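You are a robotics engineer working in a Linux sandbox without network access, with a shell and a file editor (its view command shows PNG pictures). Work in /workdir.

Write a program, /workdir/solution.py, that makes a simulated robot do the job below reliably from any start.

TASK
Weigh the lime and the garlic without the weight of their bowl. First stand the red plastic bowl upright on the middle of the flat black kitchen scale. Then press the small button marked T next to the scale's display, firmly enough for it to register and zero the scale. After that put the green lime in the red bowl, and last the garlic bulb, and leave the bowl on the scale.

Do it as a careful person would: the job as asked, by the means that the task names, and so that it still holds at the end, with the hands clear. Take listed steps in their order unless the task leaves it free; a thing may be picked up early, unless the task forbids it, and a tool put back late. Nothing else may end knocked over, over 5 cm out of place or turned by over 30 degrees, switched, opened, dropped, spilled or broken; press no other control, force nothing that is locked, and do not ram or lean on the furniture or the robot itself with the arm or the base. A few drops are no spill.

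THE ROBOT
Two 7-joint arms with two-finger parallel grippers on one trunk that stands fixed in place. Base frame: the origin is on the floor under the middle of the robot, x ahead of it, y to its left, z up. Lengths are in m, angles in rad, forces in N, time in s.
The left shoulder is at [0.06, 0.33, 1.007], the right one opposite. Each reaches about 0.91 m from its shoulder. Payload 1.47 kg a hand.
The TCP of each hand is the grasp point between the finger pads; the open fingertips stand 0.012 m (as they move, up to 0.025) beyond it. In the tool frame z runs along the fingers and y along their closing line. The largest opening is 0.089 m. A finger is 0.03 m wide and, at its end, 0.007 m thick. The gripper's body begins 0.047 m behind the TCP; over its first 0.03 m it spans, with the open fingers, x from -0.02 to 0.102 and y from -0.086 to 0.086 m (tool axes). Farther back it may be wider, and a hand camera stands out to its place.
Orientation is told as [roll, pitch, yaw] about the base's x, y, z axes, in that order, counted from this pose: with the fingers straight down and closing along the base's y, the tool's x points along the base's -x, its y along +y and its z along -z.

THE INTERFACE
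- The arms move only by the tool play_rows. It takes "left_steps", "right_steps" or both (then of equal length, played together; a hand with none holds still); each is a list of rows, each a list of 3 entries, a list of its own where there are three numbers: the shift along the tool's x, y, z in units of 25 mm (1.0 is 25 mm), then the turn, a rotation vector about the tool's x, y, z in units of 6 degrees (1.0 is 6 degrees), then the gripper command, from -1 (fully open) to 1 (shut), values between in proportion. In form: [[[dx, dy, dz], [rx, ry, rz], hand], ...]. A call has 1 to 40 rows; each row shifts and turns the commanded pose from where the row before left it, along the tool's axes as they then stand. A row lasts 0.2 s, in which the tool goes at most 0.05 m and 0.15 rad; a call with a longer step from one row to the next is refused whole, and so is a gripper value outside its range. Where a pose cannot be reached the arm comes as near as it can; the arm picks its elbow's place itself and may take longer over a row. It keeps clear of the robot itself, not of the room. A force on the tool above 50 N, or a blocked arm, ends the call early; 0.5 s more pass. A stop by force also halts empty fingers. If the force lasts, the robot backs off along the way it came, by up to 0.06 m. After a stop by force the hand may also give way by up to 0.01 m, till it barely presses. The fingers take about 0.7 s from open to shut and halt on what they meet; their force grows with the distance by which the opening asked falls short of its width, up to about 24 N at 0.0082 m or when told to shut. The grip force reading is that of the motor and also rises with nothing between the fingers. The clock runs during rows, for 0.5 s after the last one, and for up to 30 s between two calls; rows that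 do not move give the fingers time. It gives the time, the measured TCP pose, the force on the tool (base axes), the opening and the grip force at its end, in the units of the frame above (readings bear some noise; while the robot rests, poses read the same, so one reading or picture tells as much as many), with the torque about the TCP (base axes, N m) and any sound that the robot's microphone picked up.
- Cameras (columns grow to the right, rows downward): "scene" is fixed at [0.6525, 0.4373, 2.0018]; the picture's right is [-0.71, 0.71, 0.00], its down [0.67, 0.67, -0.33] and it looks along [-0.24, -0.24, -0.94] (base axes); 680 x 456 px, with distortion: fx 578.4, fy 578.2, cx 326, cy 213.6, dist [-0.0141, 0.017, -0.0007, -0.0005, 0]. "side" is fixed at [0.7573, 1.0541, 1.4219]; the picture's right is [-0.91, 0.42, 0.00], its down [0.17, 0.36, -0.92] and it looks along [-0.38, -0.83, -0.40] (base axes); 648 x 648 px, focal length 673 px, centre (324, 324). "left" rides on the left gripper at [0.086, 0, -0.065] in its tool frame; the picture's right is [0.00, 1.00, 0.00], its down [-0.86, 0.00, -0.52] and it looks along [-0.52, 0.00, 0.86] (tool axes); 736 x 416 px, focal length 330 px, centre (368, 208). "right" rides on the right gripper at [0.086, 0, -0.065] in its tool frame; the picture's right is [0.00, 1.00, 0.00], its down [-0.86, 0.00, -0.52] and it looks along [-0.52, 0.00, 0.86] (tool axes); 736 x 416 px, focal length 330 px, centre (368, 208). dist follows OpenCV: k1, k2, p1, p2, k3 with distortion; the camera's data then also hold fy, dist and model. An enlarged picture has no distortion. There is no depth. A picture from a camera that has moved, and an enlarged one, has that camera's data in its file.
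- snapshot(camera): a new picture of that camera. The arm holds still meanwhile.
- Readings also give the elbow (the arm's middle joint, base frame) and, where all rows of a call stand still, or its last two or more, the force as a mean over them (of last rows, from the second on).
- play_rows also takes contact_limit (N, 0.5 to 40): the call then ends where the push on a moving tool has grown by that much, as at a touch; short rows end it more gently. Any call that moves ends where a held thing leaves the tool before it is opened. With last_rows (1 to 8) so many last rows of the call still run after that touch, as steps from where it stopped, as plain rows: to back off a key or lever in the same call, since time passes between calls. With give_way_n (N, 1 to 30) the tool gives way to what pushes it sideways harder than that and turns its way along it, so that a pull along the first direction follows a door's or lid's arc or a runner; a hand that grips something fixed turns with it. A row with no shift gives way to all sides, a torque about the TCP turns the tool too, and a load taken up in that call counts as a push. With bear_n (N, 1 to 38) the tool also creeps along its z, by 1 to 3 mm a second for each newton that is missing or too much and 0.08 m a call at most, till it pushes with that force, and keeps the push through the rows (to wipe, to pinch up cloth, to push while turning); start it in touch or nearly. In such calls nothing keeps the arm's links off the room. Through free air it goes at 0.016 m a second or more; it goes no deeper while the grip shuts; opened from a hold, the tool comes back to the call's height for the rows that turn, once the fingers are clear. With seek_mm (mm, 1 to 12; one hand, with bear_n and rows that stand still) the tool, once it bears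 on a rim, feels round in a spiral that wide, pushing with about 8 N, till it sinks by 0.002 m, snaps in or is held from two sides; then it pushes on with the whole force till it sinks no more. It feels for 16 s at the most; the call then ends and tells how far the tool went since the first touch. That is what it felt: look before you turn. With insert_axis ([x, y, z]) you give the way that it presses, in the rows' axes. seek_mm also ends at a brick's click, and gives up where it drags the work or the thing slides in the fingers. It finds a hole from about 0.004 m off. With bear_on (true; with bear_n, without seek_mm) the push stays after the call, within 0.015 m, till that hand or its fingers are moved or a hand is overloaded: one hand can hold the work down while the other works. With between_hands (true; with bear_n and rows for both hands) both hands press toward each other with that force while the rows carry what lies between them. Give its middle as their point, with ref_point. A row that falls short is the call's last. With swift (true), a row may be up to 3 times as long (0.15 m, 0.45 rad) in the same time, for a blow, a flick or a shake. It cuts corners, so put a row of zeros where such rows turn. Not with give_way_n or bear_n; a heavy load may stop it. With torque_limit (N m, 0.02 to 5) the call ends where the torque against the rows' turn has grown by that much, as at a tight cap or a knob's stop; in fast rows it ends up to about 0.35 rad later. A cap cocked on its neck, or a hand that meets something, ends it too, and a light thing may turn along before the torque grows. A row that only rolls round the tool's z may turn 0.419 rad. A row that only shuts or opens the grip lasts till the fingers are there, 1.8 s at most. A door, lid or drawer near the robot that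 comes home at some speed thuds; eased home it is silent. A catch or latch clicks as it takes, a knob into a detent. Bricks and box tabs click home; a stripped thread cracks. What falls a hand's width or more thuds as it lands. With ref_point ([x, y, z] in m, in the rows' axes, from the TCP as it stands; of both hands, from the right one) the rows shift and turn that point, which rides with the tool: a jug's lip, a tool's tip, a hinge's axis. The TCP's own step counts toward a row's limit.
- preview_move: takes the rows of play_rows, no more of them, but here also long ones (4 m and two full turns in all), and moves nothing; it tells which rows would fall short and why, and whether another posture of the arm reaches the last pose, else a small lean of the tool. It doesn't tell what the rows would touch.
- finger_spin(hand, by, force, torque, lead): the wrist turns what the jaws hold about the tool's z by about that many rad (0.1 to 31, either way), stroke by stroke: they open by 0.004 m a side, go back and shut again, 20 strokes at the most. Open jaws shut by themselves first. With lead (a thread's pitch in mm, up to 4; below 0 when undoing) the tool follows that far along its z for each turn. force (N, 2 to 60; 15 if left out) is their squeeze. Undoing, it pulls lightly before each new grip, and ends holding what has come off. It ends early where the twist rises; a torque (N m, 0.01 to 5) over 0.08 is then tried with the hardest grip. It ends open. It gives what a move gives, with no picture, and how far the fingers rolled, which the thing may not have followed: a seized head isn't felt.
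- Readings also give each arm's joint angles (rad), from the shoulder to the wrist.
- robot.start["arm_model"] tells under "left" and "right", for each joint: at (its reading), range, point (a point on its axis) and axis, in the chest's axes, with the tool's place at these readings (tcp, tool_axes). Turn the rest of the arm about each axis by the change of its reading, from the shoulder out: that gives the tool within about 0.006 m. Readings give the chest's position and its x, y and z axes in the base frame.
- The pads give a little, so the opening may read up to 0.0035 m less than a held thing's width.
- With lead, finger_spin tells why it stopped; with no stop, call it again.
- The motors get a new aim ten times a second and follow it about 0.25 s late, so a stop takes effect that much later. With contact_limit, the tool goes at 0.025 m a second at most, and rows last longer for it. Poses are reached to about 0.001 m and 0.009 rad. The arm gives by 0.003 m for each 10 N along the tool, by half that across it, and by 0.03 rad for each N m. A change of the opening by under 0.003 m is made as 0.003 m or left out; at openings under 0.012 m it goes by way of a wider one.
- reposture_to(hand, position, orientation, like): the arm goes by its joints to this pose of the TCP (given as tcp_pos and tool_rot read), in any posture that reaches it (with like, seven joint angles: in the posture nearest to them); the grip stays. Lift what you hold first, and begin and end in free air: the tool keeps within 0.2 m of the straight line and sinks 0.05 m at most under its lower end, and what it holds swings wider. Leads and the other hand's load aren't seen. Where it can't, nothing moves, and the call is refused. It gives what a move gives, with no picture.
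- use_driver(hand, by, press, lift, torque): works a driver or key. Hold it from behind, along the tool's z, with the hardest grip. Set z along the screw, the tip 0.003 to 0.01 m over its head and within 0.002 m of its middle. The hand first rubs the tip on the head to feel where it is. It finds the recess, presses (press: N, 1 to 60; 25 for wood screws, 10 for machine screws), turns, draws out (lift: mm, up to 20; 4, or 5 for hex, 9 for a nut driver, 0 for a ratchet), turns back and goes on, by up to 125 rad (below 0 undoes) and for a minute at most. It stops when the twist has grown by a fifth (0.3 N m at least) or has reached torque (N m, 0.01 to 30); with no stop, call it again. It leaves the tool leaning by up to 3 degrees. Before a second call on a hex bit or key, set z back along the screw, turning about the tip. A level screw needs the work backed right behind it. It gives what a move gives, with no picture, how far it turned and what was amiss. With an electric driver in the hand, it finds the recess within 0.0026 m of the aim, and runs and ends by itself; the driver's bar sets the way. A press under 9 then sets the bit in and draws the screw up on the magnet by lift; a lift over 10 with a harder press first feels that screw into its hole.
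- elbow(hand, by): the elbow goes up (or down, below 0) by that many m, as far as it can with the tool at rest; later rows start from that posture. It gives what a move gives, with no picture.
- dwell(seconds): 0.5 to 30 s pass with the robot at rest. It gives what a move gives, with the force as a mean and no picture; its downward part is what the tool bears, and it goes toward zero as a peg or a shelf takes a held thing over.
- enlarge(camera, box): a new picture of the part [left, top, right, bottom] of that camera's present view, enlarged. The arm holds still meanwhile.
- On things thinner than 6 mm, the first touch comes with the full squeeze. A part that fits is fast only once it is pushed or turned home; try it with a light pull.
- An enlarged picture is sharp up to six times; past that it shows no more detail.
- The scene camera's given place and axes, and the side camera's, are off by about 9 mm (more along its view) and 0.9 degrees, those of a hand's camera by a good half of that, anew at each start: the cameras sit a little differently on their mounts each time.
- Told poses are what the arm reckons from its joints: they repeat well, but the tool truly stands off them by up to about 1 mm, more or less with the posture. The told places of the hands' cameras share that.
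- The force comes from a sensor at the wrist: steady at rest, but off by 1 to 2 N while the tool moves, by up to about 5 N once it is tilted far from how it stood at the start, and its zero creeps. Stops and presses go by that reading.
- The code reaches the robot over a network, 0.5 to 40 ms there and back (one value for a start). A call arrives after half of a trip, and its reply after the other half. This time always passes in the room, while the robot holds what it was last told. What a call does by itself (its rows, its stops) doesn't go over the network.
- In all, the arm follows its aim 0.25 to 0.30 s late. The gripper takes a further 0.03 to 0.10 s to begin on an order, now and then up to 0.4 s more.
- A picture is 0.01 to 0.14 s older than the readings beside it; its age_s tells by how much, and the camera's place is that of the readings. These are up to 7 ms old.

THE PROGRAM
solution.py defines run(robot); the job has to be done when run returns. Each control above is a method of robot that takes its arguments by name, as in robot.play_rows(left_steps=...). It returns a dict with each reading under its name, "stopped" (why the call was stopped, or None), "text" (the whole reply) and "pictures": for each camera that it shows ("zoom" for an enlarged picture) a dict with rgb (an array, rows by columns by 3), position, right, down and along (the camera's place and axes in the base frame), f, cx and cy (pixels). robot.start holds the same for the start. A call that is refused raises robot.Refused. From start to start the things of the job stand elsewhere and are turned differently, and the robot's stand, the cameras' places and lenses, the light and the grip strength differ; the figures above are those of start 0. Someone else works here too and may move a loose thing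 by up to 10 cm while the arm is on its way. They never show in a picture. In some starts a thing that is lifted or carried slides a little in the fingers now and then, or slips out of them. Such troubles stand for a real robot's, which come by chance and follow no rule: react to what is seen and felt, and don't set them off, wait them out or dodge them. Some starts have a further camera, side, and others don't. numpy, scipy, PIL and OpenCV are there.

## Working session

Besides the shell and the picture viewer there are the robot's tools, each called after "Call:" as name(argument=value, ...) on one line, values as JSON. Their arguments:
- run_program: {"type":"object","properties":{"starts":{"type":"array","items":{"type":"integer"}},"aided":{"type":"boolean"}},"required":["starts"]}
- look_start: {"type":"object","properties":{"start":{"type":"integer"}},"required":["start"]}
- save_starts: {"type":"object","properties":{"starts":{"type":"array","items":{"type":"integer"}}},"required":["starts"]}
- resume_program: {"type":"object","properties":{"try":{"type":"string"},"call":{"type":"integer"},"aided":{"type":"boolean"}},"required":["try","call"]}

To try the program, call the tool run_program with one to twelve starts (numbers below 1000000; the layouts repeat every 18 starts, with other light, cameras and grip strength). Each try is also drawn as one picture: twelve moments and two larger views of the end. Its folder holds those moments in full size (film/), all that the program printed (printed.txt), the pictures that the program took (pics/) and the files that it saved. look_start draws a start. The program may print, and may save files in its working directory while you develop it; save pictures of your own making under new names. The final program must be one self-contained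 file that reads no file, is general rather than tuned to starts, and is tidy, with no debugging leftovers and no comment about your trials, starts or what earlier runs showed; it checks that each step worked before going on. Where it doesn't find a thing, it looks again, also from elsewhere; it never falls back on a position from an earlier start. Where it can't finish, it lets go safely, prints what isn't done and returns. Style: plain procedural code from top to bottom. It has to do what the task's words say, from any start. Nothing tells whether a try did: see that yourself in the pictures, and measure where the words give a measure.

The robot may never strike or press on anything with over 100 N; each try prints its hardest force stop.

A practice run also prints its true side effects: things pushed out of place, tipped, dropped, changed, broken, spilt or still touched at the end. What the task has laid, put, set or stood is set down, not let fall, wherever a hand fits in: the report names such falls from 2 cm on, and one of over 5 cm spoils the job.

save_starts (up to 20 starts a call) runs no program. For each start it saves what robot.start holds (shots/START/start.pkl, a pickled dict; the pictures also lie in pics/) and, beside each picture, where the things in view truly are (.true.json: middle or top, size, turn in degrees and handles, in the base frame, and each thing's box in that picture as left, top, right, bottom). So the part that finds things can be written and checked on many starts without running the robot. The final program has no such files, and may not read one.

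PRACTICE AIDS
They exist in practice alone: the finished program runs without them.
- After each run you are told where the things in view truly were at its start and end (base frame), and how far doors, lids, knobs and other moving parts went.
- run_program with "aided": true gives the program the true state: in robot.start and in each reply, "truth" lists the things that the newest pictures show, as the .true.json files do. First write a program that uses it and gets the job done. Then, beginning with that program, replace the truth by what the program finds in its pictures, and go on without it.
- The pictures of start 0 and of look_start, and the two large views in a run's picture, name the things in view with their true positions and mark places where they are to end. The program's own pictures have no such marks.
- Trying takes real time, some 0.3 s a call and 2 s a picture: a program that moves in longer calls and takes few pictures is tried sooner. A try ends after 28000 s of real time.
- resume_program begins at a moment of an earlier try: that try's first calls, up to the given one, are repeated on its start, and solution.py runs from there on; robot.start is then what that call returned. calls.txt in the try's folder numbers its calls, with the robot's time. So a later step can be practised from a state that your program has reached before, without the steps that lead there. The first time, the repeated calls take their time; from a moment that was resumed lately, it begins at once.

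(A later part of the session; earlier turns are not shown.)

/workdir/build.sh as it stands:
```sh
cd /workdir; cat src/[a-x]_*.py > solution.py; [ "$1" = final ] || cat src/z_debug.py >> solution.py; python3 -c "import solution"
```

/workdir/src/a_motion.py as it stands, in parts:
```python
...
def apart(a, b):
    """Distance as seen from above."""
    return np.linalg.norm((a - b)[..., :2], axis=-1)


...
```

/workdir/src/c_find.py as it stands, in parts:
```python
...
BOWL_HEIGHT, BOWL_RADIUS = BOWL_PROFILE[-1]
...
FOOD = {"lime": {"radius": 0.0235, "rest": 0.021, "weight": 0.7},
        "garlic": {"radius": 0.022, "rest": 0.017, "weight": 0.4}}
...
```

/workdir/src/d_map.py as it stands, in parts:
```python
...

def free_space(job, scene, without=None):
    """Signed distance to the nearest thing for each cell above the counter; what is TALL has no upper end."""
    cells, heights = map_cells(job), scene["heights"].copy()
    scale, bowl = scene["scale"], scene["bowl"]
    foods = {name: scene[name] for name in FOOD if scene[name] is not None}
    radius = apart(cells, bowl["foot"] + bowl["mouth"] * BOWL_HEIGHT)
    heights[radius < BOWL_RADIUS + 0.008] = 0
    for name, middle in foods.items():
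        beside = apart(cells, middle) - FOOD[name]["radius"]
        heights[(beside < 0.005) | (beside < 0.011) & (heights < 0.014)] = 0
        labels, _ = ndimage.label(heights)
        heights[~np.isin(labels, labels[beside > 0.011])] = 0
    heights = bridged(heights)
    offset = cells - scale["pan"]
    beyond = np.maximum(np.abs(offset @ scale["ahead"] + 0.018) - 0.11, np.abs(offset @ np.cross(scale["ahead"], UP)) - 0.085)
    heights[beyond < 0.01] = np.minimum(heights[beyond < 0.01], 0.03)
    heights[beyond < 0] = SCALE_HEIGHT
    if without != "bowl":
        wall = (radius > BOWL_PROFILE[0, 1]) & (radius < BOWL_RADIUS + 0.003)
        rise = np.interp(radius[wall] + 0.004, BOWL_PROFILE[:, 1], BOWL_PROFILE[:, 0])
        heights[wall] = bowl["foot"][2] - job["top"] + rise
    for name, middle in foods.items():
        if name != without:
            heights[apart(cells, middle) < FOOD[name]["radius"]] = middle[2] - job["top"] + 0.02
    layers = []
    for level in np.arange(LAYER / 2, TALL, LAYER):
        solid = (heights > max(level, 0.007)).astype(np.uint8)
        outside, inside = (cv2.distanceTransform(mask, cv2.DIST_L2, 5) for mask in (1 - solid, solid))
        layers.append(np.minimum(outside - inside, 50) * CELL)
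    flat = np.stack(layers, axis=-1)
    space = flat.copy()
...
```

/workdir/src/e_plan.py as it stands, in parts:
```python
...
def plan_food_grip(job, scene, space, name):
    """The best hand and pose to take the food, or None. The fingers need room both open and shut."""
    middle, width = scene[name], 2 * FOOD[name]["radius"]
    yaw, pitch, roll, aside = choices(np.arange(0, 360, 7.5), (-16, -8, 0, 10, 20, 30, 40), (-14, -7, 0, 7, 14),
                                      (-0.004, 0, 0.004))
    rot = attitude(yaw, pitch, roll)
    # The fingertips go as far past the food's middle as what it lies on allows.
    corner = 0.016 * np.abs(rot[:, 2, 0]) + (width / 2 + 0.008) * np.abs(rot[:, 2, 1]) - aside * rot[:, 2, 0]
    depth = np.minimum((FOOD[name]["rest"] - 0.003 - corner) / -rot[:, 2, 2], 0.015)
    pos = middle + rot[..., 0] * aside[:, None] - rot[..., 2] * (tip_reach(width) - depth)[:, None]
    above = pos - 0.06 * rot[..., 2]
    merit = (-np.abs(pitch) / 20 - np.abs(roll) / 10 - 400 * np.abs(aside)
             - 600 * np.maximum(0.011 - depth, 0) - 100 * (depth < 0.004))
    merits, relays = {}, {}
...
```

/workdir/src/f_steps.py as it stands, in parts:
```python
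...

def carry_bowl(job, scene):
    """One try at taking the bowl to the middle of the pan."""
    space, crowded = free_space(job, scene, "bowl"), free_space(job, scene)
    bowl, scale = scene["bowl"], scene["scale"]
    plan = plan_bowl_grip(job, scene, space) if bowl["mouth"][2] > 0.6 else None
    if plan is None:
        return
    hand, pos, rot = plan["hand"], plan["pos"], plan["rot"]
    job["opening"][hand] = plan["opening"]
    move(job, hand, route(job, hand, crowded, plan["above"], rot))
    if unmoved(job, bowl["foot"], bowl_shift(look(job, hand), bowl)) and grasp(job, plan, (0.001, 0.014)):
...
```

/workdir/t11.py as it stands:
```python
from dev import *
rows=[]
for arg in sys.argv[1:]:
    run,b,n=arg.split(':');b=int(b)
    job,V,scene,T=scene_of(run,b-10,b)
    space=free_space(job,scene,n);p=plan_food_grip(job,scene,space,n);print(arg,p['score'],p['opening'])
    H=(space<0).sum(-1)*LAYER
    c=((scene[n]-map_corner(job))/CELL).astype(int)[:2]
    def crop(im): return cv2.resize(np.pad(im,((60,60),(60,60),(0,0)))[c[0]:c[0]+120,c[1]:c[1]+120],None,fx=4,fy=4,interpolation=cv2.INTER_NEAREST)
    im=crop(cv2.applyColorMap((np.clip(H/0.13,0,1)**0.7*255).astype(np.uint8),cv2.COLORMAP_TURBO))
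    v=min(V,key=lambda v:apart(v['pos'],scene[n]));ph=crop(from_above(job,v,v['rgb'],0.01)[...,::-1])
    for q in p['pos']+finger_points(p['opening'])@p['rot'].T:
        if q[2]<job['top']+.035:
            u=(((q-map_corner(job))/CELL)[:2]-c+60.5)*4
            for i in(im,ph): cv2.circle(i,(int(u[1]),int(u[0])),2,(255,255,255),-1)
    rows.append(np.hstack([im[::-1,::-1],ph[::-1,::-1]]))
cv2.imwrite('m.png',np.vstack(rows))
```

View /workdir/m.png

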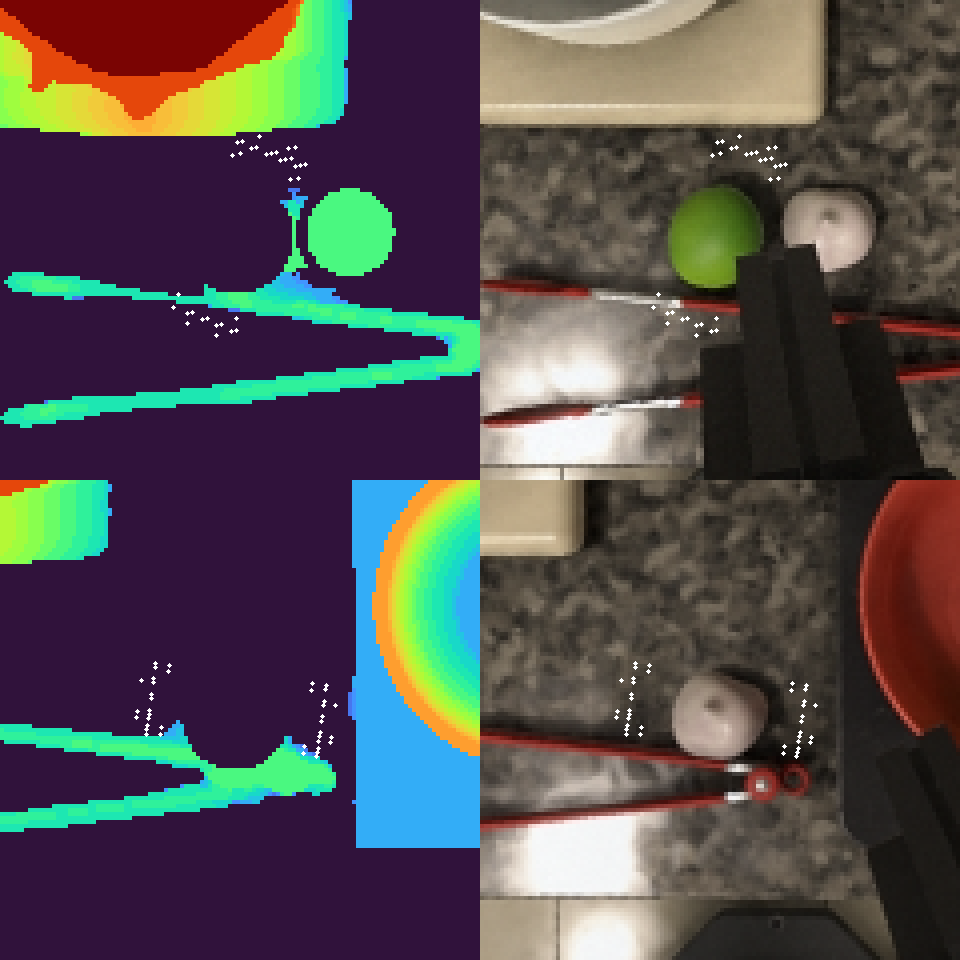

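```bash
cd /workdir && cat > ed.py <<'E'
def sub(f,a,b):
    f='src/'+f;s=open(f).read(); assert s.count(a)==1,(f,a,s.count(a)); open(f,'w').write(s.replace(a,b))
E
python3 - <<'E'
from ed import sub
sub('d_map.py','def free_space(job, scene, without=None):','def free_space(job, scene, *without):')
sub('d_map.py','if without != "bowl":','if "bowl" not in without:')
sub('d_map.py','if name != without:','if name not in without:')
sub('d_map.py','''    heights[radius < BOWL_RADIUS + 0.008] = 0
''','''    heights[radius < BOWL_RADIUS + 0.008] = 0
    if len(foods) == 2:
        heights[apart(cells, foods["lime"]) + apart(cells, foods["garlic"]) < 0.072] = 0
''')
sub('e_plan.py','''    middle, width = scene[name], 2 * FOOD[name]["radius"]
''','''    middle, width = scene[name], 2 * FOOD[name]["radius"]
    # Where it is tight, the other food is nudged sooner than anything that is to stay in place.
    space = np.minimum(free_space(job, scene, *FOOD), np.maximum(space, 0.003 + 0.15 * space))
''')
E
python3 t11.py runs/009_start103:81:lime runs/009_start102:108:garlic
```

```text
runs/009_start103:81:lime -6.644912943840026 0.075
runs/009_start102:108:garlic -16.92316370010376 0.072
```

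View /workdir/m.png

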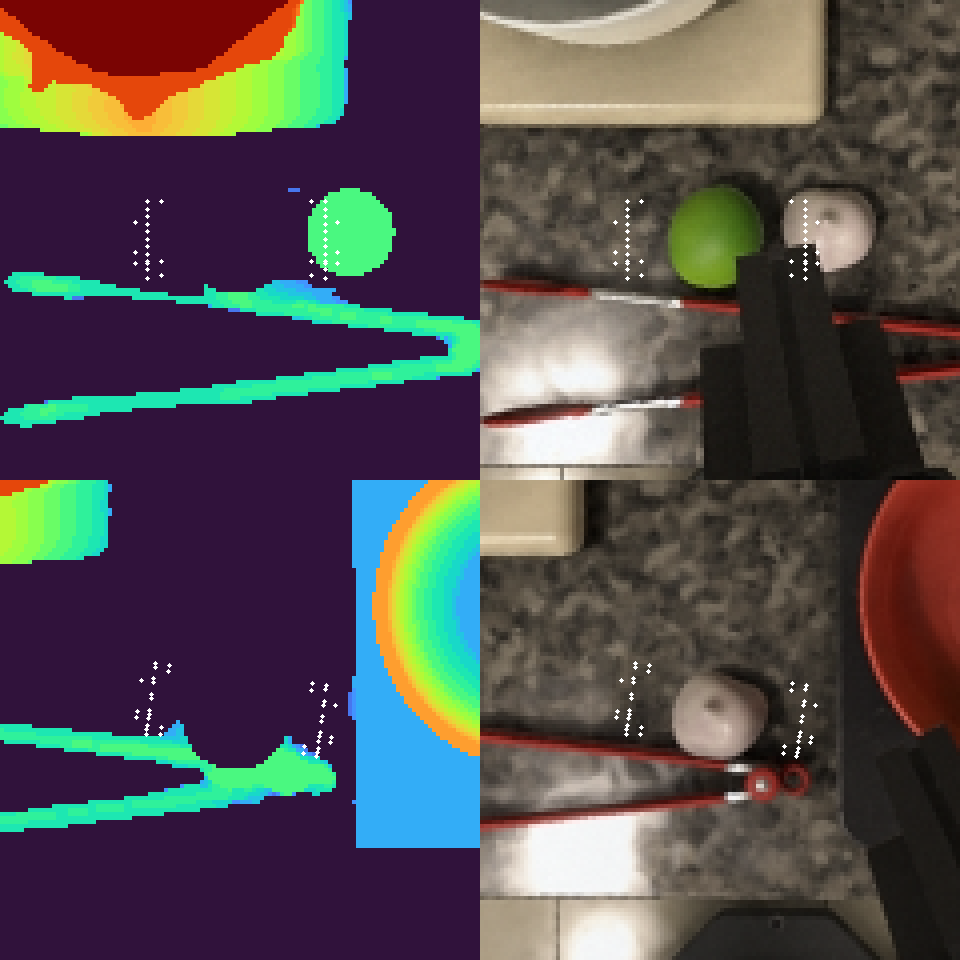

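```bash
cd /workdir && python3 - <<'E'
from ed import sub
sub('e_plan.py','0.003 + 0.15 * space','0.003 + 0.35 * space')
sub('f_steps.py','''            carry_bowl(job, scene)
''','''            carry_bowl(job, scene)
            zeroed = zeroed and any(done[name] for name in FOOD)
''')
E
python3 t11.py runs/009_start103:81:lime runs/009_start102:108:garlic; python3 t9.py lime runs/008_start{0,8,9,11,12,14,15,16,17} runs/007_start*; sh build.sh
```

```text
runs/009_start103:81:lime -11.073327231205829 0.06
runs/009_start102:108:garlic -16.92316370010376 0.072
_start0 {score:-0.452, hand:right, rot:ypr(172,-16,-7), opening:0.075, relay:False}
      true 0.011 0.012 0.033
_start8 {score:11.06, hand:right, rot:ypr(0,30,0), opening:0.075, relay:False}
      true 0.019 0.018 0.021
_start9 {score:5.115, hand:right, rot:ypr(172,-8,0), opening:0.075, relay:False}
      true 0.012 0.013 0.03
start11 {score:9.484, hand:right, rot:ypr(172,-16,-7), opening:0.075, relay:False}
      true 0.014 0.014 0.023
start12 {score:11.38, hand:right, rot:ypr(68,10,-7), opening:0.075, relay:False}
      true 0.026 0.034 0.018
start14 {score:4.921, hand:right, rot:ypr(0,10,0), opening:0.075, relay:False}
      true 0.014 0.017 0.006
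start15 {score:9.498, hand:right, rot:ypr(172,-16,-7), opening:0.075, relay:False}
      true 0.014 0.014 0.022
start16 {score:-3.037, hand:right, rot:ypr(172,-8,-7), opening:0.075, relay:False}
      true 0.013 0.015 0.042
start17 {score:4.239, hand:right, rot:ypr(172,-8,-7), opening:0.075, relay:False}
      true 0.017 0.019 0.035
_start0 {score:-0.8271, hand:right, rot:ypr(172,-16,0), opening:0.075, relay:False}
      true 0.012 0.013 0.028
start10 {score:8.25, hand:right, rot:ypr(0,40,0), opening:0.075, relay:False}
      true 0.01 0.011 0.024
start13 {score:5.223, hand:right, rot:ypr(180,-8,-14), opening:0.075, relay:False}
      true 0.016 0.008 0.024
_start3 {score:12.97, hand:right, rot:ypr(90,0,0), opening:0.075, relay:False}
      true 0.038 0.038 0.032
_start4 {score:11.85, hand:right, rot:ypr(-7,20,0), opening:0.075, relay:False}
      true 0.012 0.01 0.02
_start5 {score:8.474, hand:right, rot:ypr(172,-16,-7), opening:0.075, relay:False}
      true 0.012 0.012 0.022
_start6 {score:6.814, hand:left, rot:ypr(120,0,0), opening:0.075, relay:False}
      true 0.007 0.01 0.012
_start7 {score:9.987, hand:right, rot:ypr(172,-16,-7), opening:0.075, relay:False}
      true 0.012 0.012 0.022
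```

```bash
cd /workdir && sh build.sh && grep -c "_cut" solution.py; grep -n "0.35 \* space\|zeroed = zeroed\|0.045, 0.075\|< 0.058" solution.py; ls runs | tail -3
```

```text
0
389:    for height in (0.02, 0.045, 0.075):
816:    space = np.minimum(free_space(job, scene, *FOOD), np.maximum(space, 0.003 + 0.35 * space))
961:    return scene[name] is not None and apart(scene[name], foot) < 0.058 and 0.01 < scene[name][2] - foot[2] < 0.058
1142:            zeroed = zeroed and any(done[name] for name in FOOD)
009_start103
009_start104
009_start105
```

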